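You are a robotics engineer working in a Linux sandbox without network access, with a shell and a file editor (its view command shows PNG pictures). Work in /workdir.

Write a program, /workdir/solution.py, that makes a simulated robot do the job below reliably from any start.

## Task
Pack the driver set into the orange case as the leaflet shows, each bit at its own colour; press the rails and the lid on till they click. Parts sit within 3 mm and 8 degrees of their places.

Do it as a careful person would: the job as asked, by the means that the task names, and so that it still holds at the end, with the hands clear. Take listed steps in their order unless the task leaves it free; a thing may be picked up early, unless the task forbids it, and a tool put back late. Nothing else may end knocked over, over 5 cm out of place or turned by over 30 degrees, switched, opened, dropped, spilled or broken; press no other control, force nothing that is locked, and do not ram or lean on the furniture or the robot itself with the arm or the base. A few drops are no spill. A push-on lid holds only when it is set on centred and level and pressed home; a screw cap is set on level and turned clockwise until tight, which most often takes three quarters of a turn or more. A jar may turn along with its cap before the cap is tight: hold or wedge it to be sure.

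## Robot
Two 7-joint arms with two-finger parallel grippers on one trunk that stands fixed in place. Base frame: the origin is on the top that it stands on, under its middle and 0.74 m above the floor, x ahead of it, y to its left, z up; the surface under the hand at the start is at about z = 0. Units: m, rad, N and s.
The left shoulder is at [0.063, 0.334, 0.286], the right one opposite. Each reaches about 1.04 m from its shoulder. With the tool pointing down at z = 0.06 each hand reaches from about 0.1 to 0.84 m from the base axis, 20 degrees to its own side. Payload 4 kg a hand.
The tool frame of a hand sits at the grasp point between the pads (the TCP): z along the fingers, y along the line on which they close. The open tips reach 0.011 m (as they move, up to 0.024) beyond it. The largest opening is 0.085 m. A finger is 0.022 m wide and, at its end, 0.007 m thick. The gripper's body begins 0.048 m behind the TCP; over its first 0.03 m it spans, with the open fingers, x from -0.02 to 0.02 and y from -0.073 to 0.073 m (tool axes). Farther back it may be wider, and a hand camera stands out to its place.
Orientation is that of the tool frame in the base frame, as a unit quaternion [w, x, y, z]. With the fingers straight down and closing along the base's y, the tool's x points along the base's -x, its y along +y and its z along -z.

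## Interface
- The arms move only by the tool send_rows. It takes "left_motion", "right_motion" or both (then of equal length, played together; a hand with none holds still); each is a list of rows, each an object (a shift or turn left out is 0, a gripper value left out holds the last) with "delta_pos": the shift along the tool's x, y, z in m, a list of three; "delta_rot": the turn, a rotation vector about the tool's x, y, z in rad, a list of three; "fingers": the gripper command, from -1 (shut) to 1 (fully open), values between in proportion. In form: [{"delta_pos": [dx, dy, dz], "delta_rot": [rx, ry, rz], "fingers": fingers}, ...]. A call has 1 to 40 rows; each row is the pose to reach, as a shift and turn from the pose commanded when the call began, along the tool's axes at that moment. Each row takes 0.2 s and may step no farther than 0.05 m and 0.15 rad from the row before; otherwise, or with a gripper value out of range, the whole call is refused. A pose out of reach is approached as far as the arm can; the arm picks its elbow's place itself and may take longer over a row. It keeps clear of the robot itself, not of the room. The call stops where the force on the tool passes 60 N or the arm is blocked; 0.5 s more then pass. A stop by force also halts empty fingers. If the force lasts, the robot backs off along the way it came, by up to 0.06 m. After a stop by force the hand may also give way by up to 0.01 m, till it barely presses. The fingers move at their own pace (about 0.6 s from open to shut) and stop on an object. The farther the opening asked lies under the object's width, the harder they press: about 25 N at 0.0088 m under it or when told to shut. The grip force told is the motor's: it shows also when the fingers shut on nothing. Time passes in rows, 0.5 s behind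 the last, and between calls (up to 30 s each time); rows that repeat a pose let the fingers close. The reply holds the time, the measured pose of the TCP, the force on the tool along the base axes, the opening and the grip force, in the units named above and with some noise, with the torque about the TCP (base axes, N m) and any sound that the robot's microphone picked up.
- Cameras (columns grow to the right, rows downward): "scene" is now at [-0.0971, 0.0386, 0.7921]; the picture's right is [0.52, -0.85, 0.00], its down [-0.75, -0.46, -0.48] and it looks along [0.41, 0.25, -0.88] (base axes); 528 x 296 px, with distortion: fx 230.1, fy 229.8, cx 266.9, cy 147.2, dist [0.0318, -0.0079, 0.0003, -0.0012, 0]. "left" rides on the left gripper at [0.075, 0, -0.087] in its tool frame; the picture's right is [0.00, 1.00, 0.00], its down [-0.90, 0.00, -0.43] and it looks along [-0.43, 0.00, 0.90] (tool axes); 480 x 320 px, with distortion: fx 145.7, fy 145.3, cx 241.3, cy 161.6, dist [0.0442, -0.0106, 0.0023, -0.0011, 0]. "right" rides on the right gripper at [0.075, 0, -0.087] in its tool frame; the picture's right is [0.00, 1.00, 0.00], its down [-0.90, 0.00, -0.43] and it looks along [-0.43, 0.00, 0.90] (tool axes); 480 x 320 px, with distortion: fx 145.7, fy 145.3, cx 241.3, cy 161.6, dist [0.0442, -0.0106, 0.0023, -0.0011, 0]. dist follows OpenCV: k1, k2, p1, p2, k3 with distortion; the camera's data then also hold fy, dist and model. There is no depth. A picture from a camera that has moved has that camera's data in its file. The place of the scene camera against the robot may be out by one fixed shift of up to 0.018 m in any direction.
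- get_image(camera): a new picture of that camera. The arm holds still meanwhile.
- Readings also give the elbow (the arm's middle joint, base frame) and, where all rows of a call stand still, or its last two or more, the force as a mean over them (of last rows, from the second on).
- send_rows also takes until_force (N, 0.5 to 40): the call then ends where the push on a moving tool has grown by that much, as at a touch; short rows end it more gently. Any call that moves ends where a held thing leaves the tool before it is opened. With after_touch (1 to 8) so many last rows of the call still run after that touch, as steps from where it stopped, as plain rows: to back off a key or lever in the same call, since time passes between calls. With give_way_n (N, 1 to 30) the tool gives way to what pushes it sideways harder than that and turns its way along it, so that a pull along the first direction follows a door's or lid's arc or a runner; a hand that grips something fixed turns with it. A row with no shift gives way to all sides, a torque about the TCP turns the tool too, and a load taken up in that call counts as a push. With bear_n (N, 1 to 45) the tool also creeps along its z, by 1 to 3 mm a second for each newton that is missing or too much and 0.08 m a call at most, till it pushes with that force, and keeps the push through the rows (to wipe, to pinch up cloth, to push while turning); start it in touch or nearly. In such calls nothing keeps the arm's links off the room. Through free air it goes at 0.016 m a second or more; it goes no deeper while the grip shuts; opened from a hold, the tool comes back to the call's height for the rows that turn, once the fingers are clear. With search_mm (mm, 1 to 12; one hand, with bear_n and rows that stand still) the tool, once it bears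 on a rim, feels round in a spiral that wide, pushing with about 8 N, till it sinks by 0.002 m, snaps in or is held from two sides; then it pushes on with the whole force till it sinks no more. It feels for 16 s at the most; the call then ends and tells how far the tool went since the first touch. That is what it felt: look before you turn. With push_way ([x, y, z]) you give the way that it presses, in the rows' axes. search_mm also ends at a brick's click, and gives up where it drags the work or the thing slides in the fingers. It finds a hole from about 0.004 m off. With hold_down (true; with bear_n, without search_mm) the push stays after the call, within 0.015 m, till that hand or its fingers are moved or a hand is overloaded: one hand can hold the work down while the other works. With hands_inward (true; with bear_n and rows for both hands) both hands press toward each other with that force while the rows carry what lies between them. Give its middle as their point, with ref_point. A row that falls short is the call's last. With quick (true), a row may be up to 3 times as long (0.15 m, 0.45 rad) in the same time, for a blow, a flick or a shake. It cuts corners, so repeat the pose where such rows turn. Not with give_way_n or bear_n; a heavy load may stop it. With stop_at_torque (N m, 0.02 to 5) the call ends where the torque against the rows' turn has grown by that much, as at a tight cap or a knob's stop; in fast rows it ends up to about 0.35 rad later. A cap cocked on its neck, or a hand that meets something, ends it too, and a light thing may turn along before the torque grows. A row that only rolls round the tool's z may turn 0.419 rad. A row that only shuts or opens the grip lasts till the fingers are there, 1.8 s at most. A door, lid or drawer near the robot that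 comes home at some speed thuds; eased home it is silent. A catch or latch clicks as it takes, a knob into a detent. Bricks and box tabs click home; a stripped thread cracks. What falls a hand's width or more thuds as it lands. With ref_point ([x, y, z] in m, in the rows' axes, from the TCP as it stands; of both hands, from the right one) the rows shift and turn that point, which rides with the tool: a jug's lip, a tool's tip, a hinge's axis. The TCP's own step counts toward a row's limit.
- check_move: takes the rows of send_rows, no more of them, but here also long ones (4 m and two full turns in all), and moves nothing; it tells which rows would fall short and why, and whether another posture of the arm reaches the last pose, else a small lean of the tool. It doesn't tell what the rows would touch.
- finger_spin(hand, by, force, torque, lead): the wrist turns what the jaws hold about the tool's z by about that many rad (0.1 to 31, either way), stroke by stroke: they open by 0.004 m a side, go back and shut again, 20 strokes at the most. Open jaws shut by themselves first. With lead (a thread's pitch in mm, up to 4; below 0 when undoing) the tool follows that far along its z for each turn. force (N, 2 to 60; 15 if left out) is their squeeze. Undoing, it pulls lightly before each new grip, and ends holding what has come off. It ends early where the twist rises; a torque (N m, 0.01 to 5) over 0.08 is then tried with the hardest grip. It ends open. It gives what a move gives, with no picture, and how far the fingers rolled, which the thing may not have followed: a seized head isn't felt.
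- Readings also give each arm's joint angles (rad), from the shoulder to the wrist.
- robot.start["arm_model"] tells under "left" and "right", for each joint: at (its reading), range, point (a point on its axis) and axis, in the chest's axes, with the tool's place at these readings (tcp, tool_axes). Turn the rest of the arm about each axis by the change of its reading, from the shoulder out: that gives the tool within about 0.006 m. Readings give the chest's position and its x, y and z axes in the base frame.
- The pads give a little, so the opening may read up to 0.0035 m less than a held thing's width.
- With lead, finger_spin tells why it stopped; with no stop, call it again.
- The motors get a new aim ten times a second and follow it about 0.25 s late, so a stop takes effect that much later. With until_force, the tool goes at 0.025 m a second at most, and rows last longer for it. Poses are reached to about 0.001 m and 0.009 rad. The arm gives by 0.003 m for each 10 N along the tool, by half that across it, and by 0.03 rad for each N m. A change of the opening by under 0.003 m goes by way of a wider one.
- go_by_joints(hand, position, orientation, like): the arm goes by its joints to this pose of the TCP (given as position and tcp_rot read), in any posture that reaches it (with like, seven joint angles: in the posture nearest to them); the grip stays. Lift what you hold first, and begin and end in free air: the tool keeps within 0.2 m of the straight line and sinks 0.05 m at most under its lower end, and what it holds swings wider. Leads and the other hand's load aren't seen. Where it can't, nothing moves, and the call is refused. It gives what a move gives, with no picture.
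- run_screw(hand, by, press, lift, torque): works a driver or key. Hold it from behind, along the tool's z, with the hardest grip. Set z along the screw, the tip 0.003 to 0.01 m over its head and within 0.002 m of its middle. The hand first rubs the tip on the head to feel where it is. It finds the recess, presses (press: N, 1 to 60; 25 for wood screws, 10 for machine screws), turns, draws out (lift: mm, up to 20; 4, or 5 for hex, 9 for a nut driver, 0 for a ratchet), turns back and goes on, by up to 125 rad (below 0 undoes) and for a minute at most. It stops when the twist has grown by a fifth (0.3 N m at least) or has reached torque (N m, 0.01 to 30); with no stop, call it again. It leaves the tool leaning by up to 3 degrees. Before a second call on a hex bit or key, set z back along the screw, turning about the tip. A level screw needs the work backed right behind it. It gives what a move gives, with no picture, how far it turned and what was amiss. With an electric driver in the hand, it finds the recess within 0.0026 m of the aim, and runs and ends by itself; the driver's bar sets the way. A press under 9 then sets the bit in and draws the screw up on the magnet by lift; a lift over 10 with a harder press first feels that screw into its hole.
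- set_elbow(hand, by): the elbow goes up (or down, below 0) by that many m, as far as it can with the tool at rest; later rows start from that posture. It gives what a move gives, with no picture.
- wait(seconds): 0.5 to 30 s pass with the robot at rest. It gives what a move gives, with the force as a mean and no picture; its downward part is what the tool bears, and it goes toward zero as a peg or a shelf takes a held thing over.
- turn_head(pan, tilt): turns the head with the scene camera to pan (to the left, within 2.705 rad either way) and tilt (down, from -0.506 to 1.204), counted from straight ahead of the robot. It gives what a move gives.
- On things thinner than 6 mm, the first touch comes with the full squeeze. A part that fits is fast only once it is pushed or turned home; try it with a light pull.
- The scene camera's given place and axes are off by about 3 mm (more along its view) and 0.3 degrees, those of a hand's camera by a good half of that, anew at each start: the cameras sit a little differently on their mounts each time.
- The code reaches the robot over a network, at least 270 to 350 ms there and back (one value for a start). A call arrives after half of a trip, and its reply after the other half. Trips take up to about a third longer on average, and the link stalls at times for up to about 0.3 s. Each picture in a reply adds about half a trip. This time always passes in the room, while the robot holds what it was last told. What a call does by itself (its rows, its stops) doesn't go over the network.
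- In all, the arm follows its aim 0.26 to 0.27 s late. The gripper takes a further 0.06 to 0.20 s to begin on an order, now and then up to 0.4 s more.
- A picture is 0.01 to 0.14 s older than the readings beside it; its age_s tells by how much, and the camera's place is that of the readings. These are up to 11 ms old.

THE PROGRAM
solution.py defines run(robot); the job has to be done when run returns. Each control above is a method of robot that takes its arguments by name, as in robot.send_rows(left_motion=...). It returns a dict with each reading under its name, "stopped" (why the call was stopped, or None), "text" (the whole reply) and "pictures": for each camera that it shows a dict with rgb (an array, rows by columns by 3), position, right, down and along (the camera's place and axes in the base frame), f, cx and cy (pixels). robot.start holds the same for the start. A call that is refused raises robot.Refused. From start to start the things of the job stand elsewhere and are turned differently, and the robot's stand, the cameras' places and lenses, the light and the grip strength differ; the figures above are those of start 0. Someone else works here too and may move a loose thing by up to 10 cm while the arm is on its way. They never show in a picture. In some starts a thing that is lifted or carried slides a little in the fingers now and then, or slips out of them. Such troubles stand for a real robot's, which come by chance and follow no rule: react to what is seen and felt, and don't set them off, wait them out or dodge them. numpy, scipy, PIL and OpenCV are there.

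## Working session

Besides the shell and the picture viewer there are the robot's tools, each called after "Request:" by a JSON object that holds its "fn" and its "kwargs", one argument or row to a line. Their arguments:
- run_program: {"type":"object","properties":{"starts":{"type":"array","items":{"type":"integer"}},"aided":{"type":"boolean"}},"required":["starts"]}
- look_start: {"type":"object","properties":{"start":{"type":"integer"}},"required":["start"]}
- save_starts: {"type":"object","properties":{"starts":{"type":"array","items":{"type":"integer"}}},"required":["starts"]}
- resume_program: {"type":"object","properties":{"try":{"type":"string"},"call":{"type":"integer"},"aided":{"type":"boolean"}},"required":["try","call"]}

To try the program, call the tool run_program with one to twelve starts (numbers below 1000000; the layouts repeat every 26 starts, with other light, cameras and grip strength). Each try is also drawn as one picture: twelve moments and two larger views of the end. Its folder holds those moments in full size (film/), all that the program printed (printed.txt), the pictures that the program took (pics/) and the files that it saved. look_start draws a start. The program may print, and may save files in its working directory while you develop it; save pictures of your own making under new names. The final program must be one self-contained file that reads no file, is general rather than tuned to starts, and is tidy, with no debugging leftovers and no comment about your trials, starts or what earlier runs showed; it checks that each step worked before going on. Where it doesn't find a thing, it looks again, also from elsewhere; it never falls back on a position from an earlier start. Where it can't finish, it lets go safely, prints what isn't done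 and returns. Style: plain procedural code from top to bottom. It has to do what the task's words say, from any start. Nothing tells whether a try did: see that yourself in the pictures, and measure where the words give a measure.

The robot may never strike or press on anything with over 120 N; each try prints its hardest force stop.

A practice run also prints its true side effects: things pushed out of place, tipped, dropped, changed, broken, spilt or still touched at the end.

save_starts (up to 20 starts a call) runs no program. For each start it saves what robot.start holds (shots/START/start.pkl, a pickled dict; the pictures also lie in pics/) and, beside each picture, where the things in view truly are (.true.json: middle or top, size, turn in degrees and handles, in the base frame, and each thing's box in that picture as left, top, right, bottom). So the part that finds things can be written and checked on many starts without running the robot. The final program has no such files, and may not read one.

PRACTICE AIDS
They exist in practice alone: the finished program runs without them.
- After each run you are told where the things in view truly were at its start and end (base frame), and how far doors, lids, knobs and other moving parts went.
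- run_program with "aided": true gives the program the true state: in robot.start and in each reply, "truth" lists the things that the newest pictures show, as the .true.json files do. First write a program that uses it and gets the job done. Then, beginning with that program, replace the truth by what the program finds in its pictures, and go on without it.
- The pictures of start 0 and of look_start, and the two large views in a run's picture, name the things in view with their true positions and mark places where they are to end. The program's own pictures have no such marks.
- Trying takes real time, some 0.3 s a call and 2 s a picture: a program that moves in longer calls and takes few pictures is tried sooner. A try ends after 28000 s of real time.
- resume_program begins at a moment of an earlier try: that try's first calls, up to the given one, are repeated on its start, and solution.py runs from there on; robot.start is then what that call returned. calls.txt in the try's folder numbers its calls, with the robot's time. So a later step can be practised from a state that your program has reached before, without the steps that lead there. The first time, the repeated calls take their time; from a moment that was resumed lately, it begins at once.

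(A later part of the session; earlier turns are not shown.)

```bash
cd /workdir && sed -n 1,330p src/s4_find.py
```

```text
# ---------------------------------------------------------------- finding things

# A rest is how a part stands or lies, as turns from upright about x, then y, in degrees. A tipped rail stands on its
# square end, and an overturned ratchet lies with its head raised.
UPRIGHT, TIPPED, INVERTED, FACE_DOWN = (0, 0), (0, -90), (0, -180), (180, 4)
FALLEN_RESTS = {"lid": [], "driver": [], **dict.fromkeys(["extension", *BIT_COLOURS], [TIPPED]),
                "ratchet": [FACE_DOWN, (-90, 3), (90, 3), (-140, 4), (140, 4)],
                **dict.fromkeys(RAILS, [TIPPED, INVERTED, (-90, 0), (90, 0)]),
                **dict.fromkeys(SOCKETS, [TIPPED, INVERTED])}
# The match that a close look must reach for a thing to count as seen, fallen over and upright.
LEAST_MATCH_FALLEN = 0.29
LEAST_MATCH = {"case": 0.5, "lid": 0.33, "ratchet": 0.55, "driver": 0.42, "extension": 0.55, **dict.fromkeys(RAILS, 0.4),
               **dict.fromkeys(SOCKETS, 0.5), **dict.fromkeys(BIT_COLOURS, 0.25)}
# The colour that tells a part from the bench, where it is not steel's.
TINTS = {"lid": BLACK, "ratchet": RED, "driver": TEAL, **dict.fromkeys(RAILS, BLACK), **BIT_COLOURS}


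def is_round(name):
    return name in SOCKETS or name in BIT_COLOURS or name == "extension"


def is_on_its_side(name, rest):
    """Whether a round part lies or leans, so that its yaw matters."""
    return is_round(name) and rest not in (UPRIGHT, INVERTED)


def stands_on_end(name, rest):
    return is_round(name) and rest in (UPRIGHT, INVERTED)


def is_overturned_ratchet(name, rest):
    return name == "ratchet" and abs(rest[0]) > 45


@functools.cache
def rest_frame(name, rest):
    """The shift and the axes that take the upright shape to this way of resting."""
    axes = Rotation.from_euler("xy", rest, degrees=True).as_matrix()
    corners, body = corners_of(SHAPES[name]) @ axes.T, corners_of(SHAPES[name][:4]) @ axes.T
    middle = (body.min(0) + body.max(0)) / 2
    return -np.r_[middle[:2], corners[:, 2].min()] * (rest != UPRIGHT), axes


def shape_of(name, rest=None, fallen=False):
    """A thing's solids as it rests. The side of a rail that faces up catches the light."""
    rest = rest or known["rests"][name]
    fallen = fallen or is_on_its_side(name, rest) or is_overturned_ratchet(name, rest)
    solids = moved((FALLEN_SHAPES if fallen else SHAPES)[name], *rest_frame(name, rest))
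    body = solids[0][1]
    return solids + [(FOAM, body[body[:, 2] > 0.014])] * (fallen and name in RAILS and rest not in (UPRIGHT, TIPPED))


def placed(name, pose, rest):
    return moved(shape_of(name, rest, fallen=True), pose[:3], about_z(pose[3]))


def scene_without(name):
    """The solids of all other known things, in painting order."""
    others = sorted(set(known["poses"]) - {name}, key=lambda other: (known["poses"][other][2], other))
    return [solid for other in others for solid in placed(other, known["poses"][other], known["rests"][other])]


def place_of(name, case):
    """The pose of a part that is packed into a case at that pose."""
    holder, x, y, z, _ = PLACES[name]
    base = case if holder == "case" else place_of(holder, case)
    return np.r_[to_world(base, np.array([x, y, z]) / 1000), base[3]]


def case_with(parts):
    """The case with these parts in their places; of the clear lid only the handle shows."""
    return SHAPES["case"] + [(colour, corners + place_of(name, np.zeros(4))[:3]) for name in PLACES if name in parts
                             for colour, corners in SHAPES[name][-1 if name == "lid" else 0:]]


def remember(name, pose, rest=UPRIGHT):
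    known["poses"][name], known["rests"][name] = pose, rest
    known["clutter"] = [box for box in known["clutter"] if distances(stacked([box]), pose[None, :3] + 0.005 * UP) > 0]
    if name == "case":
        for part in known["packed"]:
            remember(part, place_of(part, pose))


def survey(low, high):
    """Views from above that cover an area of the bench."""
    xs, ys = (np.linspace(a, b, 1 + round((b - a) / 0.19)) for a, b in zip(low, high))
    points = to_world(known["bench"], [(x, y, 0) for row, y in enumerate(ys) for x in xs[::1 if row % 2 else -1]])
    views = [look_at(point, 0.28) for point in points[distances(stacked(known["fixed"]), points) > 0]]
    return [view for view in views if view]


def close_look(name, pose, yaw=None):
    height, distance = (0.07, 0.21) if name in ("lid", "case") else (0.025, 0.165)
    return look_at(pose[:3] + height * UP, distance, yaw=yaw)


def steepest(views, point, count):
    """The views that show a point most nearly from above."""
    showing = [view for view in views if project(view, point)[1]]
    return sorted(showing, key=lambda view: np.hypot(*(view["eye"] - point)[:2]) / view["eye"][2])[:count]


def open_plane(low, high, level, *but):
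    """A raster round an area of the bench, and which of its cells lie in that area with no known thing on them."""
    corners = to_world(known["bench"], list(itertools.product(*zip(low, high), [0])))
    plane = raster(corners.min(0), corners.max(0), level, 0.002)
    coarse = plane[::3, ::3] * (1, 1, 0) + 0.01 * UP
    boxes, within = stacked(known["fixed"] + thing_boxes(*but)), to_local(known["bench"], coarse)[..., :2]
    free = (np.array([distances(boxes, row) for row in coarse]) > 0.002) & ((within > low) & (within < high)).all(-1)
    return plane, np.kron(free, np.ones((3, 3)))[:plane.shape[0], :plane.shape[1]] > 0


def guesses(name, views, low, high, count):
    """The open places where the views show something most like the upright thing, as (score, pose), best first."""
    if not views:
        return []
    solids = case_with(known["packed"]) if name == "case" else SHAPES[name]
    marks, ground = (solids[1:3], solids[0][0]) if name == "lid" else (solids, WOOD)
    plane, free = open_plane(low, high, corners_of(marks)[:, 2].mean(), name, *known["packed"])
    yaws = [0] if is_round(name) else np.linspace(0, np.pi if name == "lid" else 2 * np.pi, 48, endpoint=False)
    scores, turns = likeness_map(views, marks, plane, yaws, ground)
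    scores = scores * free
    found = []
    while len(found) < count and scores.max() > 0.15:
        cell = np.unravel_index(scores.argmax(), scores.shape)
        near, pose = steepest(views, plane[cell], 3), np.r_[plane[cell][:2], 0, turns[cell]]
        if near:
            pose, score = fit(near, solids, pose, reaches=(3, 1, 1))
            found.append((score, pose))
        scores[np.linalg.norm(plane - plane[cell], axis=-1) < 0.022] = 0
    return sorted(found, key=lambda guess: -guess[0])


def oddities(views, low, high, levels, count):
    """Poses of the open places where something small stands out most, best first."""
    plane, free = open_plane(low, high, 0)
    scores = oddity_map(views, plane, levels) * cv2.erode(np.uint8(free), np.ones((5, 5)))
    found = []
    while len(found) < count and scores.max() > 0.6:
        spot = plane[np.unravel_index(scores.argmax(), scores.shape)]
        found.append(np.r_[spot, 0])
        scores[np.linalg.norm(plane - spot, axis=-1) < 0.025] = 0
    return found


def shaft_contrast(view, pose):
    """How clearly a shaft shows in front of the driver's handle."""
    strip = to_world(pose, raster((0.026, -0.008), (0.058, 0.0085), 0.011, 0.001))
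    return abs(np.median(np.diff(features(sample(view, strip)[0]), axis=0), axis=1)).sum()


def supports(name, spot, within):
    """What a part may rest on within this distance of a spot, as (height, colour), the bench first."""
    found = [(0.0, WOOD)]
    for holder in ("block", "case", *RAILS, "lid"):
        if holder != name and holder in known["poses"]:
            box = box_around(known["poses"][holder], corners_of(SHAPES[holder][:3]))
            if distances(stacked([box]), np.r_[spot[:2], box[0][2]][None]) < within:
                found.append((box[0][2] + box[2][2], WOOD if holder in ("block", "lid") else FOAM))
    return found


def is_near_case(spots, within):
    return (abs(to_local(known["poses"]["case"], spots[..., :3])[..., :2]) < CASE_HALVES + within).all(-1)


def may_touch_case(name, spot):
    return is_near_case(spot, 0.015 + np.ptp(corners_of(SHAPES[name]), axis=0).max() / 2)


def has_its_marks(name, views, pose, rest):
    """Whether a bit or the ratchet has its own hue, and the ratchet shows its dark ring only when face up."""
    foot, axes = part_frame(name, pose, rest)

    def colour_round(x, diameter, z):
        ring = foot + prism(disc(x, diameter), z) @ axes.T
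        return np.median(features(sample((steepest(views, ring.mean(0), 1) or views)[0], ring[None])[0][0]), 0)

    def is_hue(wanted, seen):
        hue = complex(*seen[1:])
        errors = {colour: abs(np.angle(hue / complex(*features(rgb)[1:]))) for colour, rgb in BIT_COLOURS.items()}
        return errors[wanted] < min(errors.values()) + 0.15 and abs(hue) > 0.12

    if name == "ratchet":
        top = 0 if is_overturned_ratchet(name, rest) else 16
        ringed = colour_round(-50, 21, top)[0] - colour_round(-50, 13, top)[0] > 0.12
        return is_hue("red", colour_round(10, 6, 8)) and rest[0] != (FACE_DOWN if ringed else UPRIGHT)[0]
    return name not in BIT_COLOURS or is_hue(name, colour_round(0, 9.4, 27))


def least_match(name, rest, views):
    """The match that a thing must reach to count as seen; views from the sides match less well."""
    if rest == UPRIGHT and len(views) == 1:
        return LEAST_MATCH[name]
    return max(LEAST_MATCH_FALLEN, 0.65 * LEAST_MATCH[name] * (rest == UPRIGHT))


def measure(name, views, pose, rest=UPRIGHT):
    """The thing's pose in close views, and by how much its match there exceeds the least one asked.

    One view leaves the height as given.
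    """
    fallen = name in CATCHES and pose[2] > 0.005
    solids = case_with(known["packed"]) if name == "case" else shape_of(name, rest, fallen)
    lying = is_on_its_side(name, rest)
    views = [matte(view) if lying else view for view in views]
    free = [0, 1] + [2] * (len(views) > 1) + [3] * (not stands_on_end(name, rest))
    ground = [colour for level, colour in supports(name, pose, 0) if level < max(pose[2], 0) + 0.013][-1]
    pose, score = fit(views, solids, pose, free, ground)
    if name == "driver":
        reverse = np.r_[to_world(pose, (-0.042, 0, 0)), pose[3] + np.pi]
        if shaft_contrast(views[0], reverse) > shaft_contrast(views[0], pose):
            pose, score = fit(views, solids, reverse, free, ground)
    return pose, score - least_match(name, rest, views) * (0.75 if fallen or ground == FOAM else 1)


def shows_packed(name, view):
    """Over 0 if the view shows the part in its place, under 0 if it shows the place empty."""
    others = [part for part in known["packed"] if part != name]
    corners = corners_of(SHAPES[name]) + place_of(name, np.zeros(4))[:3]
    return preference(view, known["poses"]["case"], corners, case_with(others + [name]), case_with(others))


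def inspect(name):
    """Look closely at a thing where it was last seen; tells whether it is still there."""
    pose, rest = known["poses"][name], known["rests"][name]
    view = close_look(name, pose)
    if view is None:
        return False
    pose, margin = measure(name, [view], pose, rest)
    there = margin > 0 and has_its_marks(name, [view], pose, rest)
    if there:
        remember(name, pose, rest)
    return there


def find_upright(names, views, low, high):
    """Find one thing, or several sockets, by close looks at the places that the views make likeliest."""
    ranked = sorted((guess for name in names for guess in guesses(name, views, low, high, 4 + len(names))),
                    key=lambda guess: -guess[0])
    spots = [pose for score, pose in ranked if score > 0.5 * LEAST_MATCH[names[0]]]
    if is_round(names[0]):
        odd = oddities(views, low, high, (0.008, 0.028, 0.05), 10)
        spots = spots + odd if names[0] in SOCKETS else odd + spots
    table, visited = [], []
    for spot in spots:
        if len(table) < len(names) and all(np.hypot(*(spot - other)[:2]) > 0.015 for other in visited):
            visited.append(spot)
            view = close_look(names[0], spot)
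            row = [measure(name, [view], spot) for name in names if view]
            if any(margin > 0 for _, margin in row):
                table.append(row)
    if table:
        for row, column in zip(*linear_sum_assignment([[-margin for _, margin in row] for row in table])):
            remember(names[column], table[row][column][0])


def find_block(views, colours):
    """Find the row of collars of these colours, and with it the block; each collar is told by its colour."""
    plane, free = open_plane(*BENCH, 0.03, "block", *colours)
    picture = mosaic(views, plane)[0]
    around = cv2.medianBlur(np.uint8(np.clip(picture, 0, 255)), 15)
    tints = (features(cv2.GaussianBlur(picture, (0, 0), 1.2)) - features(around)) * (0.5, 1, 1) * free[..., None]
    wanted = features([BIT_COLOURS[colour] for colour in colours]) * (0.5, 1, 1)
    wanted /= np.linalg.norm(wanted, axis=1, keepdims=True)
    fits = np.float32(tints @ wanted.T / np.sqrt((tints ** 2).sum(-1, keepdims=True) + 0.1 ** 2))
    padded = np.pad(np.maximum(fits, 0) ** 4, ((50, 50), (50, 50), (0, 0)))
    holes = np.c_[(np.arange(8) - 3.5) * 0.026, np.zeros(8), np.full(8, 0.008)]
    best = (0,)
    for yaw in np.arange(0, np.pi, 0.025):
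        shifts = np.int32(np.round(holes @ about_z(yaw).T / 0.002)) + 50
        layers = [padded[row:row + len(fits), column:column + fits.shape[1]] for column, row, _ in shifts]
        scores = functools.reduce(np.maximum, layers) @ np.full(len(colours), 1 / len(colours), np.float32)
        cell = np.unravel_index(scores.argmax(), scores.shape)
        if scores[cell] > best[0]:
            best = scores[cell], np.r_[plane[cell][:2], 0, yaw], np.array([layer[cell] for layer in layers])
    if best[0] < 0.4:
        return
    _, block, table = best
    remember("block", block)
    for hole, colour in zip(*linear_sum_assignment(table, maximize=True)):
        remember(colours[colour], np.r_[to_world(block, holes[hole]), block[3]])


def find_clutter(views):
    """Boxes round the things on the bench that are no part of the job."""
    plane, free = open_plane(*BENCH, 0)
    plane, free = plane[::2, ::2], cv2.erode(np.uint8(free), np.ones((11, 11)))[::2, ::2]
    heights = np.zeros(free.shape)
    for level in np.arange(0.01, 0.16, 0.01):
        votes, count = 0, 0.01
        for view in views:
            colours, shown = sample(view, plane + level * UP)
            light, red, yellow = np.moveaxis(features(colours), -1, 0)
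            shown &= np.linalg.norm((view["eye"] - plane)[..., :2], axis=-1) < 0.5
            shaded_wood = (light < -0.1) & (0.08 * yellow < red) & (red < 0.4 * yellow)
            odd = ((light < -0.35) | (np.hypot(red, yellow) > 0.17)) & ~shaded_wood
            votes, count = votes + (shown & odd), count + shown
        heights[(votes / count > 0.7) & (count > 2) & (heights > level - 0.025)] = level
    solid = cv2.morphologyEx(np.uint8(heights > 0), cv2.MORPH_CLOSE, np.ones((3, 3)))
    number, labels = cv2.connectedComponents(cv2.morphologyEx(solid * free, cv2.MORPH_OPEN, np.ones((3, 3))))
    boxes = []
    for cells in (labels == label for label in range(1, number)):
        if cells.sum() > 25:
            boxes.append(box_around(np.zeros(4), np.r_[plane[cells], plane[cells] + heights[cells, None] * UP]))
    return boxes


def calibrate(hand, surveyed):
    """Find how the hand's camera sits on its mount, from views of the case from all sides."""
    case = known["poses"]["case"]
    views = [remount(view, known["mounts"][hand]) for view in steepest(surveyed, case[:3], 3) if view["camera"] == hand]
    for quarter, distance in enumerate((0.17, 0.26, 0.17, 0.26)):
        aside = to_world(case, (0.06 * (quarter % 2), 0, 0.02))
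        views.append(look_at(aside, distance, hand, case[3] + quarter * np.pi / 2, slant=0.15))
    views = [view for view in views if view and view["camera"] == hand]
    if len(views) < 3:
        return False
    mount, case = fit_mount(views, SHAPES["case"], case)
    if min(match_edges(remount(view, mount), SHAPES["case"], case, 1)["alike"].mean() for view in views) < 0.4:
        return False
    known["mounts"][hand] = known["mounts"][hand] + mount
    remember("case", case)
    return True


def clear_the_view(heading):
    """Swing the arms aside. One that has the wall on its side is drawn in instead and stays out of use."""
```

```bash
cd /workdir && sed -n 331,580p src/s4_find.py
```

```text
    for hand, shoulder in SHOULDERS.items():
        glide(hand, np.r_[reading(hand, "position")[:2], 0.38], opening=LOOKING_GAP, step=0.04)
        if heading[3] * np.sign(shoulder[1]) > 0.3:
            reach = (reading(hand, "position") - shoulder)[:2]
            glide(hand, np.r_[shoulder[:2] + 0.3 * reach / np.linalg.norm(reach), 0.38])
            known["arms"].remove(hand)
    known["fixed"] = robot_boxes()
    for hand in SHOULDERS:
        park(hand)


def map_room(views, heading, leaflets):
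    wall = find_wall(views, heading, leaflets)
    known["fixed"] = robot_boxes() + room_boxes(leaflets, wall)
    return wall


def look_round(heading, pan):
    """Map the room from the head's camera and find where along the wall the case stands; gives the leaflets."""
    views = []
    for side in (-1, 1):
        note(known["robot"].turn_head(pan=side * pan, tilt=1.0))
        views.append(snap("scene"))
    leaflets = find_leaflets(views, heading)
    wall = known["bench"] = map_room(views, heading, leaflets)
    for _, case in guesses("case", views, (-0.7, -1.1), (-0.1, 1.1), 4)[:1]:
        known["bench"] = np.r_[to_world(wall, to_local(wall, case[:3]) * (0, 1, 0)), wall[3]]
    return leaflets


def explore():
    """Map the room, calibrate the hands' cameras and find the things; tells whether the work can begin."""
    heading = find_heading(snap("scene"))
    clear_the_view(heading)
    for pan in (0.3, 0.5, 0.7):
        leaflets = look_round(heading, pan)
        known["clutter"] = [box_around(known["bench"], np.c_[BENCH, (0, TALLEST)])]
        views = survey(*SURVEYED)
        for name in ("case", "lid"):
            for _, pose in guesses(name, views, *BENCH, 4)[:1]:
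                remember(name, pose)
        known["clutter"] = find_clutter(views)
        if "case" in known["poses"] and all(calibrate(hand, views) for hand in known["arms"]):
            break
    else:
        return False
    known["fixed"] = robot_boxes()
    views = [remount({**view, "range": clear_range(view, LOOKING_GAP)}, known["mounts"][view["camera"]]) for view in views]
    map_room(views, heading, [refine_leaflet(views, pose) for pose in leaflets])
    views = known["surveyed"] = [{**view, "range": clear_range(view, LOOKING_GAP)} for view in views]
    for name in ("lid", *RAILS, "ratchet", "driver"):
        for _, pose in guesses(name, views, *BENCH, 4)[:1]:
            remember(name, pose)
    find_block(views, list(BIT_COLOURS))
    known["clutter"] = find_clutter(views)
    find_upright(list(SOCKETS), views, *BENCH)
    find_upright(["extension"], views, *BENCH)
    known["clutter"] = find_clutter(views)
    locate("lid")
    return True


def search_upright(name, last):
    """Find a thing that somebody has moved: round its last pose, else anywhere on the bench."""
    near = [] if last is None else [np.clip(to_local(known["bench"], last[:3])[:2] + [[-0.09], [0.09]], *SURVEYED)]
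    for low, high in near + [SURVEYED]:
        views = survey(low, high)
        low, high = np.clip([low - 0.2, high + 0.2], *BENCH)
        if views and name in BIT_COLOURS:
            find_block(views, [colour for colour in BIT_COLOURS if colour not in known["packed"]])
            if name in known["poses"] and not inspect(name):
                del known["poses"][name]
        elif views:
            find_upright([name], views, low, high)
        if name in known["poses"]:
            return True
    return False


def rough_poses(name, rest, view, spot, level, ground):
    """Where near a spot, on a support of this height and colour, the view looks most like the part."""
    solids, lying = shape_of(name, rest), is_on_its_side(name, rest)
    size = np.linalg.norm(corners_of(solids)[:, :2], axis=1).max()
    marks, ground = (solids[1:3], solids[0][0]) if name == "lid" else (solids, ground)
    plane = raster(spot[:2] - 2 * size - 0.02, spot[:2] + 2 * size + 0.02, corners_of(marks)[:, 2].mean(), 0.002)
    view = {**(matte(view) if lying else view), "eye": view["eye"] - level * UP}
    pointed = not stands_on_end(name, rest)
    scores, turns = likeness_map([view], marks, plane, np.arange(40 if pointed else 1) * np.pi / 20, ground)
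    scores += np.linalg.norm(plane[..., :2] - spot[:2], axis=-1) < size + 0.01
    poses = []
    for _ in range(3 if pointed else 1):
        cell = np.unravel_index(scores.argmax(), scores.shape)
        poses += turns_of(np.r_[plane[cell][:2], level, turns[cell]], 2 if pointed else 1)
        scores[np.linalg.norm(plane - plane[cell], axis=-1) < 0.4 * size] = -1
    return poses


def outlined_poses(name, rests, views, spot):
    """For each way of resting, where near a spot the part best explains what the known things leave unexplained."""
    solids, scene = FALLEN_SHAPES[name], scene_without(name)
    size = np.linalg.norm(np.ptp(corners_of(solids), axis=0)) / 2
    cell = 0.001 if is_round(name) else 0.002
    centre, reach = np.r_[spot[:2], 0.025], size + 0.005
    half, room = int((1.25 * size + 0.004) / cell), int((reach + 0.025) / cell)
    patch, plane = (raster([-cells * cell] * 2, [(cells + 0.5) * cell] * 2, 0, cell) for cells in (half, half + room))
    middles = np.vstack([raster([-reach] * 2, [reach] * 2, z, cell) for z in np.arange(-0.018, 0.022, 2 * cell)])
    eyes = [view["eye"] - centre for view in views]
    gains = [evidence(view, plane + centre, scene, solids) for view in views]
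    cells = [np.float32(cast(middles.reshape(-1, 3), eye, 0) / cell + room).reshape(len(middles), -1, 2) for eye in eyes]

    def best_place(rest, yaw):
        shape = [(255 * np.eye(3)[material(colour)], corners) for colour, corners in placed(name, np.r_[0, 0, 0, yaw], rest)]
        down = -corners_of(shape).max(0) * UP / 2
        scores = sum(cv2.remap(cv2.matchTemplate(gain, paint(moved(shape, down, np.eye(3)), eye, patch, 0), cv2.TM_CCORR),
                               where, None, cv2.INTER_LINEAR) for gain, eye, where in zip(gains, eyes, cells))
        return scores.max(), np.r_[centre + middles.reshape(-1, 3)[scores.argmax()] + down, yaw]

    found = []
    for rest in rests:
        count = max(1, int(24 * abs(np.sin(np.radians(rest[1]))))) if is_round(name) else 48
        ranked = sorted((best_place(rest, 2 * np.pi * step / count) for step in range(count)), key=lambda item: -item[0])
        found += [(pose, rest) for _, pose in ranked[:1 if is_round(name) else 3]]
    return found


def handle_poses(views, spot):
    """Poses of the lid near a spot at which its handle fills the space that is darkest in all views."""
    feet = np.array([raster(spot[:2] - 0.16, spot[:2] + 0.16, z, 0.002) for z in np.arange(0.003, 0.08, 0.005)])
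    darkness = 0
    for view in views:
        colours, shown = sample(view, np.vstack(feet) + 0.066 * UP)
        black = np.interp(colours.max(-1), (25, 45, 110, 140), (1, 0.3, 0.3, -1))
        darkness = darkness + shown * np.where(np.ptp(colours, axis=-1) < 24, black, -1)
    layers = np.float32(np.maximum(darkness, -1)).reshape(feet.shape[:3])
    patch, found = raster([-0.04] * 2, [0.041] * 2, 0, 0.002), []
    for yaw, level in itertools.product(np.arange(0, np.pi, 0.12), range(len(feet) - 4)):
        handle = (abs(patch @ about_z(yaw)) < SHAPES["lid"][-1][1].max(0)).all(-1)
        scores = cv2.filter2D(layers[level:level + 5].sum(0), -1, handle / handle.sum())
        found.append((scores.max(), np.r_[feet[level].reshape(-1, 3)[scores.argmax()], yaw]))
    return [(pose, UPRIGHT) for _, pose in sorted(found, key=lambda item: -item[0])[:16]]


def standing_out(name, views, pose, rest):
    """By how much the views are more like the known things with the part than without it."""
    scene, part = scene_without(name), placed(name, pose, rest)
    return np.mean([preference(matte(view), np.zeros(4), corners_of(part), scene + part, scene) for view in views])


def settle(name, pose, rest):
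    """The pose let down onto its support or into a hole there, and how far its height was from that."""
    top = supports(name, pose, 0)[-1][0]
    depth = PLACES[name][4] / 1000 if top > 0.019 else 0.01
    level = min([top] if rest == TIPPED else [top, max(top - depth, 0)], key=lambda z: abs(z - pose[2]))
    gap = abs(level - pose[2]) * (0.5 if stands_on_end(name, rest) else 1)  # a standing part's height shows less well
    return np.r_[pose[:2], level if gap < 0.004 else max(pose[2], 0), pose[3]], gap


def likeliest_rest(name, views, spot):
    """How a part that has fallen near a spot lies there, as (margin, pose, rest); the first view is from above."""
    steady, by_the_case = [UPRIGHT] + FALLEN_RESTS[name], may_touch_case(name, spot)
    starts = [(known["poses"][name], known["rests"][name])] if name in known["poses"] else []
    under = supports(name, spot, 0.02 if is_round(name) else 0.05)
    for rest, (level, ground) in itertools.product(steady, under):
        starts += [(pose, rest) for pose in rough_poses(name, rest, views[0], spot, level, ground)]
    if len(views) > 1:
        rests = [(0, -tip) for tip in range(0, 181, 15)] if is_round(name) and len(under) > 1 else steady
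        starts += handle_poses(views, spot) if name == "lid" else outlined_poses(name, rests, views, spot)
    others = [pose for other, pose in known["poses"].items()
              if other != name and (is_round(other) and is_round(name) or {other, name} == set(RAILS))]
    others += known["mirages"].get(name, [])
    options = [(-1.0, -1.0, None, None)]
    for start, rest in starts:
        pose, margin = measure(name, views, start, rest)
        pose, gap = settle(name, pose, rest) if rest in steady else (pose, 0.004)
        alone = all(np.linalg.norm((pose - other)[:3]) > 0.008 for other in others)
        if alone and margin > -0.13 and has_its_marks(name, views, pose, rest):
            margin -= (5 if by_the_case else 10) * min(gap, 0.006)
            gain = standing_out(name, views, pose, rest) if by_the_case else 1
            if gain > 0.04:
                options.append((margin + least_match(name, rest, views) + 0.2 * gain, margin, pose, rest))
    return max(options, key=lambda option: option[0])[1:]


def examine(name, spot):
    """Look at a spot from above and from four sides for a part that may rest there in any way."""
    for _ in range(2):
        pose = np.r_[spot[:2], supports(name, spot, 0)[-1][0]]
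        views = [close_look(name, pose)]
        if views[0] and name != "lid" and not may_touch_case(name, spot):
            pose = likeliest_rest(name, views, spot)[1]
        if not views[0] or pose is None:
            return False
        heading = np.arctan2(*views[0]["axes"][0, 1::-1])
        for side, turn in ((0, 1), (2, 1), (1, 0), (3, 0)):
            aside = to_world(np.r_[pose[:3], heading + side * np.pi / 2], (0.085, 0, 0))
            views.append(close_look(name, aside, heading + turn * np.pi / 2))
        margin, pose, rest = likeliest_rest(name, [view for view in views if view], pose)
        if pose is None or np.hypot(*(pose[:2] - spot[:2])) < 0.03:
            break
        spot = pose
    found = margin > -0.1 * (name in known["unfound"])  # a part not found before may lie aslant and match less well
    if found:
        remember(name, pose, rest)
    return found


def newcomers(name, before, after):
    """Spots where something of the part's colour has turned up between two views from one place, plainest first."""
    plane = raster(after["eye"][:2] - 0.25, after["eye"][:2] + 0.25, 0.015, 0.002)
    (old, shown), (new, also) = sample(before, plane), sample(after, plane)
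    shown = cv2.erode(np.uint8(shown & also), np.ones((5, 5))) > 0
    old *= np.median(new[shown], 0) / np.median(old[shown], 0)
    old, new = (features(cv2.GaussianBlur(rgb, (0, 0), 0.8)) for rgb in (old, new))
    change = np.linalg.norm(new - np.clip(new, cv2.erode(old, None), cv2.dilate(old, None)), axis=-1)
    tints, wanted = new * (0.3, 1, 1), features(TINTS.get(name, STEEL)) * (0.3, 1, 1)
    strength = np.linalg.norm(tints, axis=-1) + 1e-6
    alike = np.maximum(tints @ wanted / strength / np.linalg.norm(wanted), 0)
    if known["case_view"] and before is not known["case_view"]:
        shown &= ~is_near_case(plane, 0.004)
    scores = cv2.GaussianBlur(np.float32(np.clip(strength * alike ** 2 - 0.05, 0, change) * shown), (0, 0), 2.5)
    spots = []
    while len(spots) < 6 and scores.max() > 0.035:
        spots.append(plane[np.unravel_index(scores.argmax(), scores.shape)])
        scores[np.linalg.norm(plane - spots[-1], axis=-1) < 0.035] = 0
    return spots


def search_fallen(name, point):
    """Find a fallen part by what has changed since earlier views: that of the case, then those nearest to a point."""
    earlier, examined = sorted(known["surveyed"], key=lambda view: np.hypot(*(view["eye"] - point)[:2])), []
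    for before in filter(None, [known["case_view"], *earlier]):
        hand = before["camera"]
        if travel(hand, *before["tool"]) and glide(hand, opening=LOOKING_GAP):
            for spot in newcomers(name, before, snap(hand)):
                if all(np.linalg.norm(spot - other) > 0.012 for other in examined):
                    examined.append(spot)
                    if examine(name, spot):
                        return True
    return False


def locate(name):
    """Make sure where a thing is and how it rests: where it was last seen, else wherever it has got to."""
    last, fell_at = known["poses"].get(name), known["strayed"].get(name)
    if last is not None and (inspect(name) if fell_at is None else examine(name, last)):
        return True
    known["poses"].pop(name, None)
    if fell_at is not None:
        return search_fallen(name, fell_at) or search_upright(name, last)
    return search_upright(name, last) or name in PLACES and last is not None and search_fallen(name, last[:3])
```

```bash
cd /workdir && cat src/s1_shapes.py src/s5_plan.py
```

```text
"""Pack the driver set into the orange case and press the lid on."""
import contextlib
import functools
import itertools
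import re

import cv2
import numpy as np
from scipy.ndimage import percentile_filter
from scipy.optimize import least_squares, linear_sum_assignment
from scipy.spatial.transform import Rotation

# ---------------------------------------------------------------- the things
# A pose is (x, y, z of the foot, yaw). Shapes are given in mm, all else in m.

WOOD, FOAM, BLACK = (160, 135, 100), (78, 77, 73), (35, 33, 32)
ORANGE, SHADE, STEEL = (205, 115, 58), (30, 14, 6), (160, 158, 150)
RED, TEAL = (175, 58, 46), (45, 100, 90)
MIRRORED, GREY = (130, 110, 82), (128, 122, 112)  # steel that mirrors the bench, and the room
BIT_COLOURS = {
    "red": (160, 58, 45), "orange": (190, 105, 45), "yellow": (190, 160, 45),
    "green": (62, 115, 55), "blue": (55, 80, 135), "purple": (105, 65, 125),
    "white": (200, 195, 180), "pink": (195, 115, 130),
}
# socket: (width across the flats of its hole, outer diameter)
SOCKETS = {"socket 8": (8, 13), "socket 10": (10, 15), "socket 12": (12, 17.5),
           "socket 14": (14, 20), "socket 17": (17, 23)}
# rail: (length, its colours from the square end to the round one)
RAILS = {"long rail": (104, ("red", "orange", "yellow", "green", "blue")),
         "short rail": (64, ("purple", "white", "pink"))}
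# In the leaflet's order: part -> (what takes it, x, y, z of its foot there, depth of the pocket)
PLACES = {
    "long rail": ("case", -36.5, 54, 10, 10), "short rail": ("case", 56, 54, 10, 10),
    "ratchet": ("case", 0, -19, 14, 6), "driver": ("case", -1, -52, 14, 6),
    "socket 8": ("case", -76, 16, 10, 10), "socket 10": ("case", -50, 16, 10, 10),
    "socket 12": ("case", -22, 16, 10, 10), "socket 14": ("case", 8, 16, 10, 10),
    "socket 17": ("case", 41, 16, 10, 10), "extension": ("case", 74, 16, 10, 10),
    "red": ("long rail", -40, 0, 10, 12), "orange": ("long rail", -20, 0, 10, 12),
    "yellow": ("long rail", 0, 0, 10, 12), "green": ("long rail", 20, 0, 10, 12),
    "blue": ("long rail", 40, 0, 10, 12), "purple": ("short rail", -20, 0, 10, 12),
    "white": ("short rail", 0, 0, 10, 12), "pink": ("short rail", 20, 0, 10, 12),
    "lid": ("case", 0, 0, 10, 10),
}
CASE_HALVES = np.array([0.098, 0.075])
CATCHES = {"long rail": (7, 11, 16), "short rail": (7, 11, 16), "lid": (22, 30, 38, 45)}  # forces to press them with


def oblong(x0, x1, width, y=0):
    return np.array([(x0, y - width / 2), (x1, y - width / 2), (x1, y + width / 2), (x0, y + width / 2)])


def disc(x, diameter, y=0, sides=24):
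    turn = np.arange(sides) * 2 * np.pi / sides
    return np.c_[x + diameter / 2 * np.cos(turn), y + diameter / 2 * np.sin(turn)]


def tongue(x0, x1, width, y=0):
    """An oblong whose end at x1 is bevelled."""
    return np.r_[oblong(x0, x1 - 0.25 * width, width, y), oblong(x0, x1, 0.45 * width, y)]


def prism(outline, *levels):
    return np.vstack([np.c_[outline, np.full(len(outline), z)] for z in levels]) / 1000


def rod(x0, x1, diameter, z, sides=16):
    return prism(disc(0, diameter, z, sides), x0, x1)[:, [2, 0, 1]]


def corners_of(solids):
    return np.vstack([solid[1] for solid in solids])


def build_shapes():
    """Each thing as convex solids in painting order: (colour, corners[, a rim it is seen through])."""
    pockets = [(tongue(-89, 16.5, 21.5, 54), 10), (tongue(23.5, 89, 21.5, 54), 10), (disc(74, 12.5, 16), 10),
               (disc(-50, 27, -19), 14), (np.r_[oblong(-45, -40, 13.5, -19), tongue(50, 63.5, 17, -19)], 14),
               (oblong(-65, 21, 21.5, -52), 14), (oblong(0, 62, 9.5, -52), 14)]
    pockets += [(disc(PLACES[name][1], outer + 1.5, 16), 10) for name, (_, outer) in SOCKETS.items()]
    shapes = {"case": [((150, 70, 20), prism(oblong(-98, 98, 150), 0, 10)),
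                       (ORANGE, prism(oblong(-98, 98, 150), 10)),
                       (BLACK, prism(oblong(-94.5, 94.5, 143), 10, 20)),
                       (FOAM, prism(oblong(-94.5, 94.5, 143), 20))]}
    shapes["case"] += [(SHADE, prism(outline, 20)) for outline, _ in pockets]
    shapes["case"] += [(ORANGE, prism(outline, floor), prism(outline, 20)) for outline, floor in pockets]
    for name, (length, colours) in RAILS.items():
        body = tongue(-length / 2, length / 2, 20)
        shapes[name] = [(BLACK, prism(body, 0, 22)), ((58, 55, 50), prism(body, 22))]
        for colour in colours:
            shapes[name] += [(BIT_COLOURS[colour], prism(disc(PLACES[colour][1], 16.5), 22)),
                             (BLACK, prism(disc(PLACES[colour][1], 8.5), 22))]
    shapes["ratchet"] = [(STEEL, prism(oblong(-45, -9, 10.5), 15)), (STEEL, prism(disc(-50, 24.5), 16)),
                         (RED, prism(tongue(-9, 62.5, 13.5), 0, 16)), (FOAM, prism(disc(-50, 17), 16)),
                         (STEEL, prism(oblong(-53.3, -46.7, 6.6), 24))]
    shapes["driver"] = [(STEEL, rod(20, 62, 8, 11)),
                        (TEAL, np.r_[rod(-59, 17, 25, 11, 6), rod(-62, 20, 18, 11, 6)])]
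    for name, (flats, outer) in SOCKETS.items():
        shapes[name] = [(MIRRORED, prism(disc(0, outer), 0, 27)), (STEEL, prism(disc(0, outer), 27)),
                        ((50, 46, 40), prism(disc(0, 1.06 * flats), 27))]
    shapes["extension"] = [(WOOD, prism(disc(0, 13), 0, 30)), (STEEL, prism(disc(0, 13), 30)),
                           (STEEL, prism(disc(0, 7.5), 30, 54))]
    for name, colour in BIT_COLOURS.items():
        shapes[name] = [(WOOD, prism(disc(0, 7), 0, 13)),
                        ([0.55 * value for value in colour], np.r_[prism(disc(0, 10.5), 13), prism(disc(0, 12), 30)]),
                        (colour, prism(disc(0, 12), 30)),
                        (MIRRORED, np.r_[prism(disc(0, 6.5), 30, 36), prism(disc(0, 4), 50)])]
    shapes["block"] = [(WOOD, prism(oblong(-108, 108, 44), 0, 18))]
    shapes["lid"] = [((118, 110, 85), prism(oblong(-98, 98, 150), 0, 68)), ((55, 50, 38), prism(oblong(-98, 98, 150), 0)),
                     ((110, 99, 72), prism(oblong(-95, 95, 144), 0)), ((50, 48, 46), prism(oblong(-36, 36, 14), 68, 91))]
    return shapes


def build_fallen_shapes():
    """The things once they have fallen: steel mirrors the room, not the bench, and the lid shows only its handle."""
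    shapes = build_shapes()
    shapes["lid"] = [(BLACK, prism(oblong(-36, 36, 14), 68, 91)), (FOAM, prism(oblong(-36, 36, 14), 91))]
    shapes["extension"] = [(GREY, prism(disc(0, 10.5), 0, 12)), (GREY, prism(disc(0, 13), 13, 30)),
                           (GREY, prism(disc(0, 7.5), 30, 54))]
    shapes["ratchet"] = [(STEEL, prism(oblong(-53.3, -46.7, 6.6), 16, 24)), (STEEL, prism(oblong(-45, -9, 10.5), 1, 15)),
                         (STEEL, prism(disc(-50, 24.5), 0, 16)), (RED, prism(tongue(-9, 62.5, 13.5), 0, 16))]
    for name, (flats, outer) in SOCKETS.items():
        ring = disc(0, outer, sides=12)
        band = [np.r_[prism(ring[[k - 1, k]], 11.2), prism(ring[[k, k - 1]], 12.8)] for k in range(12)]
        shapes[name] = [(GREY, prism(ring, 0, 27)), ((50, 46, 40), prism(disc(0, 1.06 * flats), 27))]
        shapes[name] += [((70, 85, 125), facet) for facet in band]
    for name, colour in BIT_COLOURS.items():
        shapes[name] = [(GREY, prism(disc(0, 6.8), 0, 14)), (GREY, prism(disc(0, 4.8), 32, 50)),
                        (colour, prism(disc(0, 12), 13.5, 32))]
    return shapes


SHAPES, FALLEN_SHAPES = build_shapes(), build_fallen_shapes()
LEAFLET_LEAN = 0.61
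# Areas of the bench by two corners, counted from the foot of the wall behind the case, with x into the wall.
BENCH = np.array([(-0.76, -0.9), (0.02, 0.56)])  # where things are looked for
SURVEYED = np.array([(-0.59, -0.63), (-0.17, 0.45)])  # the camera's places that show all of that
SPARE = np.array([(-0.66, -0.5), (-0.22, 0.3)])  # where a part may be set down
TALLEST = 0.145  # height to keep above where the bench has not been seen yet


# ---------------------------------------------------------------- planning a grip

# part: (its width in the fingers, height of the fingertips over its foot, places along it to hold it, best first)
GRIPS = {"long rail": (0.02, 0.0115, (0, -0.02, 0.02, -0.036, 0.036, -0.046)),
         "short rail": (0.02, 0.0115, (0, -0.016, 0.016, -0.026, 0.024)),
         "ratchet": (0.0135, 0.006, (0, 0.02, -0.02, 0.04, 0.054, -0.05)),
         "driver": (0.025, 0.0045, (-0.012, -0.03, 0.005, -0.045)),
         "extension": (0.013, 0.013, (0, -0.006, 0.006)), "lid": (0.016, 0.074, (0,)),
         **{name: (outer / 1000, 0.012 if outer < 22 else 0.015, (0, -0.006, 0.006))
            for name, (_, outer) in SOCKETS.items()},
         **dict.fromkeys(BIT_COLOURS, (0.012, 0.014, (0, -0.006, 0.006)))}
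RATCHET_HEAD = 0.0245  # its width
PITCHES = (0, 0.15, -0.15, 0.3, -0.3, 0.45, -0.45, 0.6, -0.6, 0.78, -0.78, 0.96, -0.96)
WIDE, NARROW = 0.012, 0.0045  # how much wider than a part the fingers open
HANDOVER_GAP = 0.034  # their opening where the two hands meet


def compose(outer, inner):
    """Frames are (position, axes)."""
    return outer[0] + outer[1] @ inner[0], outer[1] @ inner[1]


def invert(frame):
    return -frame[0] @ frame[1], frame[1].T


def part_frame(name, pose, rest):
    return compose((pose[:3], about_z(pose[3])), rest_frame(name, rest))


def height_of(name):
    return corners_of(SHAPES[name][:4])[:, 2].max()


def grip_frame(name, rest, sink, rise, aside, yaw, pitch, floor=0.0):
    """The tool in the part's own frame, with the fingertips' lowest corner up to `sink` under the spot they hold.

    They keep above `floor`, the height over the part's foot of the rim of a hole that it sits in.
    """
    resting, axes = rest_frame(name, rest), tool_axes(yaw, pitch)
    spot = (resting[0] + resting[1] @ (0, 0, GRIPS[name][1] + 0.008)) * (np.cos(yaw) ** 2, 0, 1)
    corner, middle = np.array([0.011 * np.sign(pitch), 0, TCP_TO_TIP]), np.array([0, 0, TCP_TO_TIP - 0.008])
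    share = min(1, min(sink, spot[2] - 0.0015) / (axes[2] @ (middle - corner)))
    position = spot + about_z(yaw % np.pi) @ (aside, 0, rise) - axes @ (corner + share * (middle - corner))
    position[2] = max(position[2], floor + 0.0015 - axes[2] @ corner)
    position, axes = compose(invert(resting), (position, axes))
    shortfall = 0.013 * (height_of(name) / 0.085) ** 2.5 * (abs(axes[2, 1]) > 0.5)  # of fingers that are wide apart
    return position + shortfall * axes[:, 2], axes


def grips_for(name, purpose):
    """The ways to hold a part as it rests, for packing, turning or moving it, as (awkwardness, pitch, grip)."""
    pose, rest = known["poses"][name], known["rests"][name]
    sink = 0.016 if purpose != "packing" and pose[2] == 0 else 0.008
    rises, asides, quarters, floor = (0,), GRIPS[name][2][:1], (0, 2), 0
    if purpose == "moving":
        rises, asides, quarters = (0, 0.003, 0.008), GRIPS[name][2], range(0, 4, 1 if rest == TIPPED else 2)
        floor = supports(name, pose, 0)[-1][0] - pose[2]
    return [(400 * rise + 25 * abs(aside - asides[0]) + quarter % 2, pitch,
             grip_frame(name, rest, sink, rise, aside, quarter * np.pi / 2, pitch, floor))
            for rise, pitch, aside, quarter in itertools.product(rises, PITCHES, asides, quarters)
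            if rise < 0.005 or quarter % 2 and name in SOCKETS]


def width_in(name, grip):
    """A part's width between the fingers: its length if they hold it by its ends."""
    if name == "ratchet" and (grip[0] + TCP_TO_TIP * grip[1][:, 2])[0] < -0.038:
        return RATCHET_HEAD
    by_its_ends = abs(grip[1][2, 1]) > 0.5 or is_overturned_ratchet(name, known["rests"][name])  # which may lie on an edge
    return height_of(name) if by_its_ends else GRIPS[name][0]


def filling(name):
    """Points that fill the box round a part."""
    corners = corners_of(SHAPES[name])
    lines = [np.linspace(low, high, 2 + int((high - low) / 0.03)) for low, high in zip(corners.min(0), corners.max(0))]
    return np.array(list(itertools.product(*lines)))


def load_balls(name, grip):
    """A held part as balls in the tool frame."""
    points = (filling(name) - grip[0]) @ grip[1]
    return np.c_[points, np.zeros(len(points))]


def turns_of(pose, count):
    return [pose + (0, 0, 0, 2 * np.pi * step / count) for step in range(count)]


def station(name, hand, grip, pose, rest, spare, beside, boxes):
    """How the hand holds a part at that pose, clear of what is beside it, and hovers above it; None if it cannot."""
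    position, axes = compose(part_frame(name, pose, rest), grip)
    joints = joints_for(hand, position, axes) if axes[2, 2] < -0.5 else None
    if joints is None:
        return None
    opening = width_in(name, grip) + spare
    balls, load = hand_balls(opening), load_balls(name, grip)
    points = position + load[:, :3] @ axes.T
    loaded = np.vstack([balls, load[distances(beside, points) > 0.002]])
    embraced = points[:, 2].max() - position[2] - TCP_TO_TIP * axes[2, 2]
    room, hovers = clearance(beside, position, axes, balls), []
    for lift in (0.04, 0.06, 0.08, 0.1):
        hover = position + lift * UP
        if room < 0 or joints_for(hand, hover, axes) is None or clearance(beside, hover, axes, balls) < 0:
            break
        hovers.append((min(clearance(boxes, hover, axes, loaded), lift - embraced + 0.01, 0.024) - 0.05 * lift, lift))
    if not hovers:
        return None
    room = min(room, max(hovers)[0], forearm_room(hand, joints, boxes) - 0.005)
    if room < 0:
        return None
    failures = sum(hand == arm and np.linalg.norm(position - point) < 0.03 and np.trace(axes.T @ frame) > 2.8
                   for arm, point, frame in known["failures"])
    cost = 2 * np.arccos(min(-axes[2, 2], 1)) + 60 * max(0.015 - room, 0) + 150 * max(spare - WIDE, 0) + failures
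    return {"pose": pose, "rest": rest, "position": position, "axes": axes, "joints": joints, "opening": opening,
            "hover": position + max(hovers)[1] * UP, "cost": cost}


def neighbours(name, pose):
    """The obstacles beside a part at that pose, without what it rests on."""
    return obstacles(name, "block", "case") if pose[2] > 0.005 else obstacles(name)


def approaches(name, pose, purpose, beside):
    """The poses and rests by which the fingers may close on a part, each with how much wider they have to open.

    A long part that they cannot reach squarely is taken leaning, or askew so that they turn it as they close.
    """
    rest = known["rests"][name]
    if stands_on_end(name, rest):
        return [(at, rest, 0) for at in turns_of(pose, 24)]
    ways = [(pose, rest, 0)]
    if purpose == "moving":
        ways += [(pose, (lean, 0), 0.008) for lean in (-23, 23) if rest == UPRIGHT and name != "lid"]
        ways += [(pose + (0, 0, 0, turn), rest, 0.05 * abs(turn)) for turn in (-0.35, 0.35, -0.7, 0.7)
                 if distances(beside, to_world(pose + (0, 0, 0, turn), corners_of(shape_of(name)))).min() > 0.002]
    return ways


def plan_move(name, pose, purpose, goals, goal_rest, beside_goal):
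    """The cheapest hand and grip that take a part to one of the goals, as (hand, grip, source, target), or None."""
    boxes, grips = obstacles(name), grips_for(name, purpose)
    beside = neighbours(name, pose)
    ways = approaches(name, pose, purpose, beside)
    best, least = None, np.inf
    for spare, (awkward, pitch, grip), hand in itertools.product((WIDE, NARROW), grips, known["arms"]):
        awkward += 2 * (spare == NARROW)
        if awkward + 2 * abs(pitch) >= least:
            continue
        sources = [station(name, hand, grip, at, rest, spare + wider, beside, boxes) for at, rest, wider in ways]
        targets = [station(name, hand, grip, at, goal_rest, NARROW, beside_goal, boxes) for at in goals if any(sources)]
        for source, target in itertools.product(filter(None, sources), filter(None, targets)):
            cost = awkward + source["cost"] + target["cost"] + effort(hand, source["joints"])
            cost += 0.05 * abs(source["joints"] - target["joints"]).max()
            if cost < least:
                best, least = (hand, grip, source, target), cost
    return best


def plan_packing(name):
    """A plan that takes a part straight to its place, or None.

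    A long part that is off the bench may lie askew, and a slanted grip will do only where the place asks for it.
    """
    pose, beside, boxes = known["poses"][name], obstacles(name, "case", *known["packed"]), obstacles(name)
    if known["rests"][name] != UPRIGHT or pose[2] > 0 and not is_round(name):
        return None
    goals = turns_of(place_of(name, known["poses"]["case"]), 2 if is_round(name) or name == "lid" else 1)
    plan = plan_move(name, pose, "packing", goals, UPRIGHT, beside)
    slant = plan and np.arccos(min(-plan[3]["axes"][2, 2], 1))
    steeper = (station(name, hand, grip, goal, UPRIGHT, NARROW, beside, boxes) for goal in goals
               for hand in known["arms"] for _, pitch, grip in grips_for(name, "packing") if abs(pitch) < slant - 0.1)
    return None if plan and slant > 0.35 and any(steeper) else plan


def free_places(name, hands):
    """Poses at which the bench has most room for a part, well within reach of one of these hands."""
    spots = to_world(known["bench"], raster(*SPARE, 0.01, 0.02).reshape(-1, 3))
    reach = np.min([np.linalg.norm((spots - SHOULDERS[hand])[:, :2], axis=1) for hand in hands], 0)
    spots = spots[(reach < 0.62) & (spots[:, 0] > 0.24)]
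    boxes, points = obstacles(name), filling(name)
    room = np.minimum(distances(boxes, spots), np.linalg.norm(points[:, :2], axis=1).max() + 0.06)
    merit = room - 0.03 * np.linalg.norm(spots - (0.35, 0, 0), axis=1)
    places = []
    while len(places) < 48 and merit.max() > 0:
        spot = spots[merit.argmax()]
        places += [pose for pose in turns_of(np.r_[spot[:2], 0, 0], 12)
                   if distances(boxes, to_world(pose, points)).min() > 0.015]
        merit[np.linalg.norm(spots - spot, axis=1) < 0.1] = 0
    return places


def plan_staging(name):
    """A plan that sets a part down in a free place: a quarter turn nearer to upright, or where it can be turned."""
    pose, rest = known["poses"][name], known["rests"][name]
    boxes, goals = obstacles(name), free_places(name, known["arms"])
    steady = rest[0], min([UPRIGHT] + FALLEN_RESTS[name], key=lambda other: abs(np.subtract(other, rest)).sum())[1]
    if rest not in FALLEN_RESTS[name] or pose[2] > 0 or name == "ratchet":
        return plan_move(name, pose, "moving", goals, steady, boxes)
    turning = "turning", goals, UPRIGHT if rest == TIPPED else TIPPED, boxes
    return plan_move(name, pose, *turning) or plan_move(
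        name, pose, "moving", [goal for goal in goals if plan_move(name, goal, *turning)], rest, boxes)


def drawn_back(position, axes):
    return position - 0.07 * axes[:, 2], axes


def plan_handover(name, giver, grip):
    """How the other hand takes a held part over in the air to lay it down upright, or None.

    Gives both tools' poses at their meeting, the new grip and its station at a free place.
    """
    taker, boxes, balls = other_hand(giver), obstacles(name), hand_balls(HANDOVER_GAP)
    places = free_places(name, [taker])
    for ahead, aside, yaw, roll, heading in itertools.product(
            (0.36, 0.28), GRIPS[name][2][3::-1], (0, np.pi), np.arange(8) * np.pi / 4, (0, np.pi)):
        part = np.array([ahead, 0, 0.24]), Rotation.from_euler("xz", (roll, heading)).as_matrix()
        new_grip = grip_frame(name, UPRIGHT, 0.008, -0.003, aside, yaw, 0)
        meeting = {giver: compose(part, grip), taker: compose(part, new_grip)}
        if all(joints_for(hand, *pose) is not None and clearance(boxes, *pose, balls) > 0.02
               for hand in meeting for pose in (meeting[hand], drawn_back(*meeting[hand]))):
            apart = clearance(stacked(ball_boxes(*meeting[giver], balls)), *meeting[taker], balls) > 0.005
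            stops = [station(name, taker, new_grip, goal, UPRIGHT, NARROW, boxes, boxes)
                     for goal in places if apart]
            if any(stops):
                return meeting, new_grip, min(filter(None, stops), key=lambda stop: stop["cost"])
    return None
```

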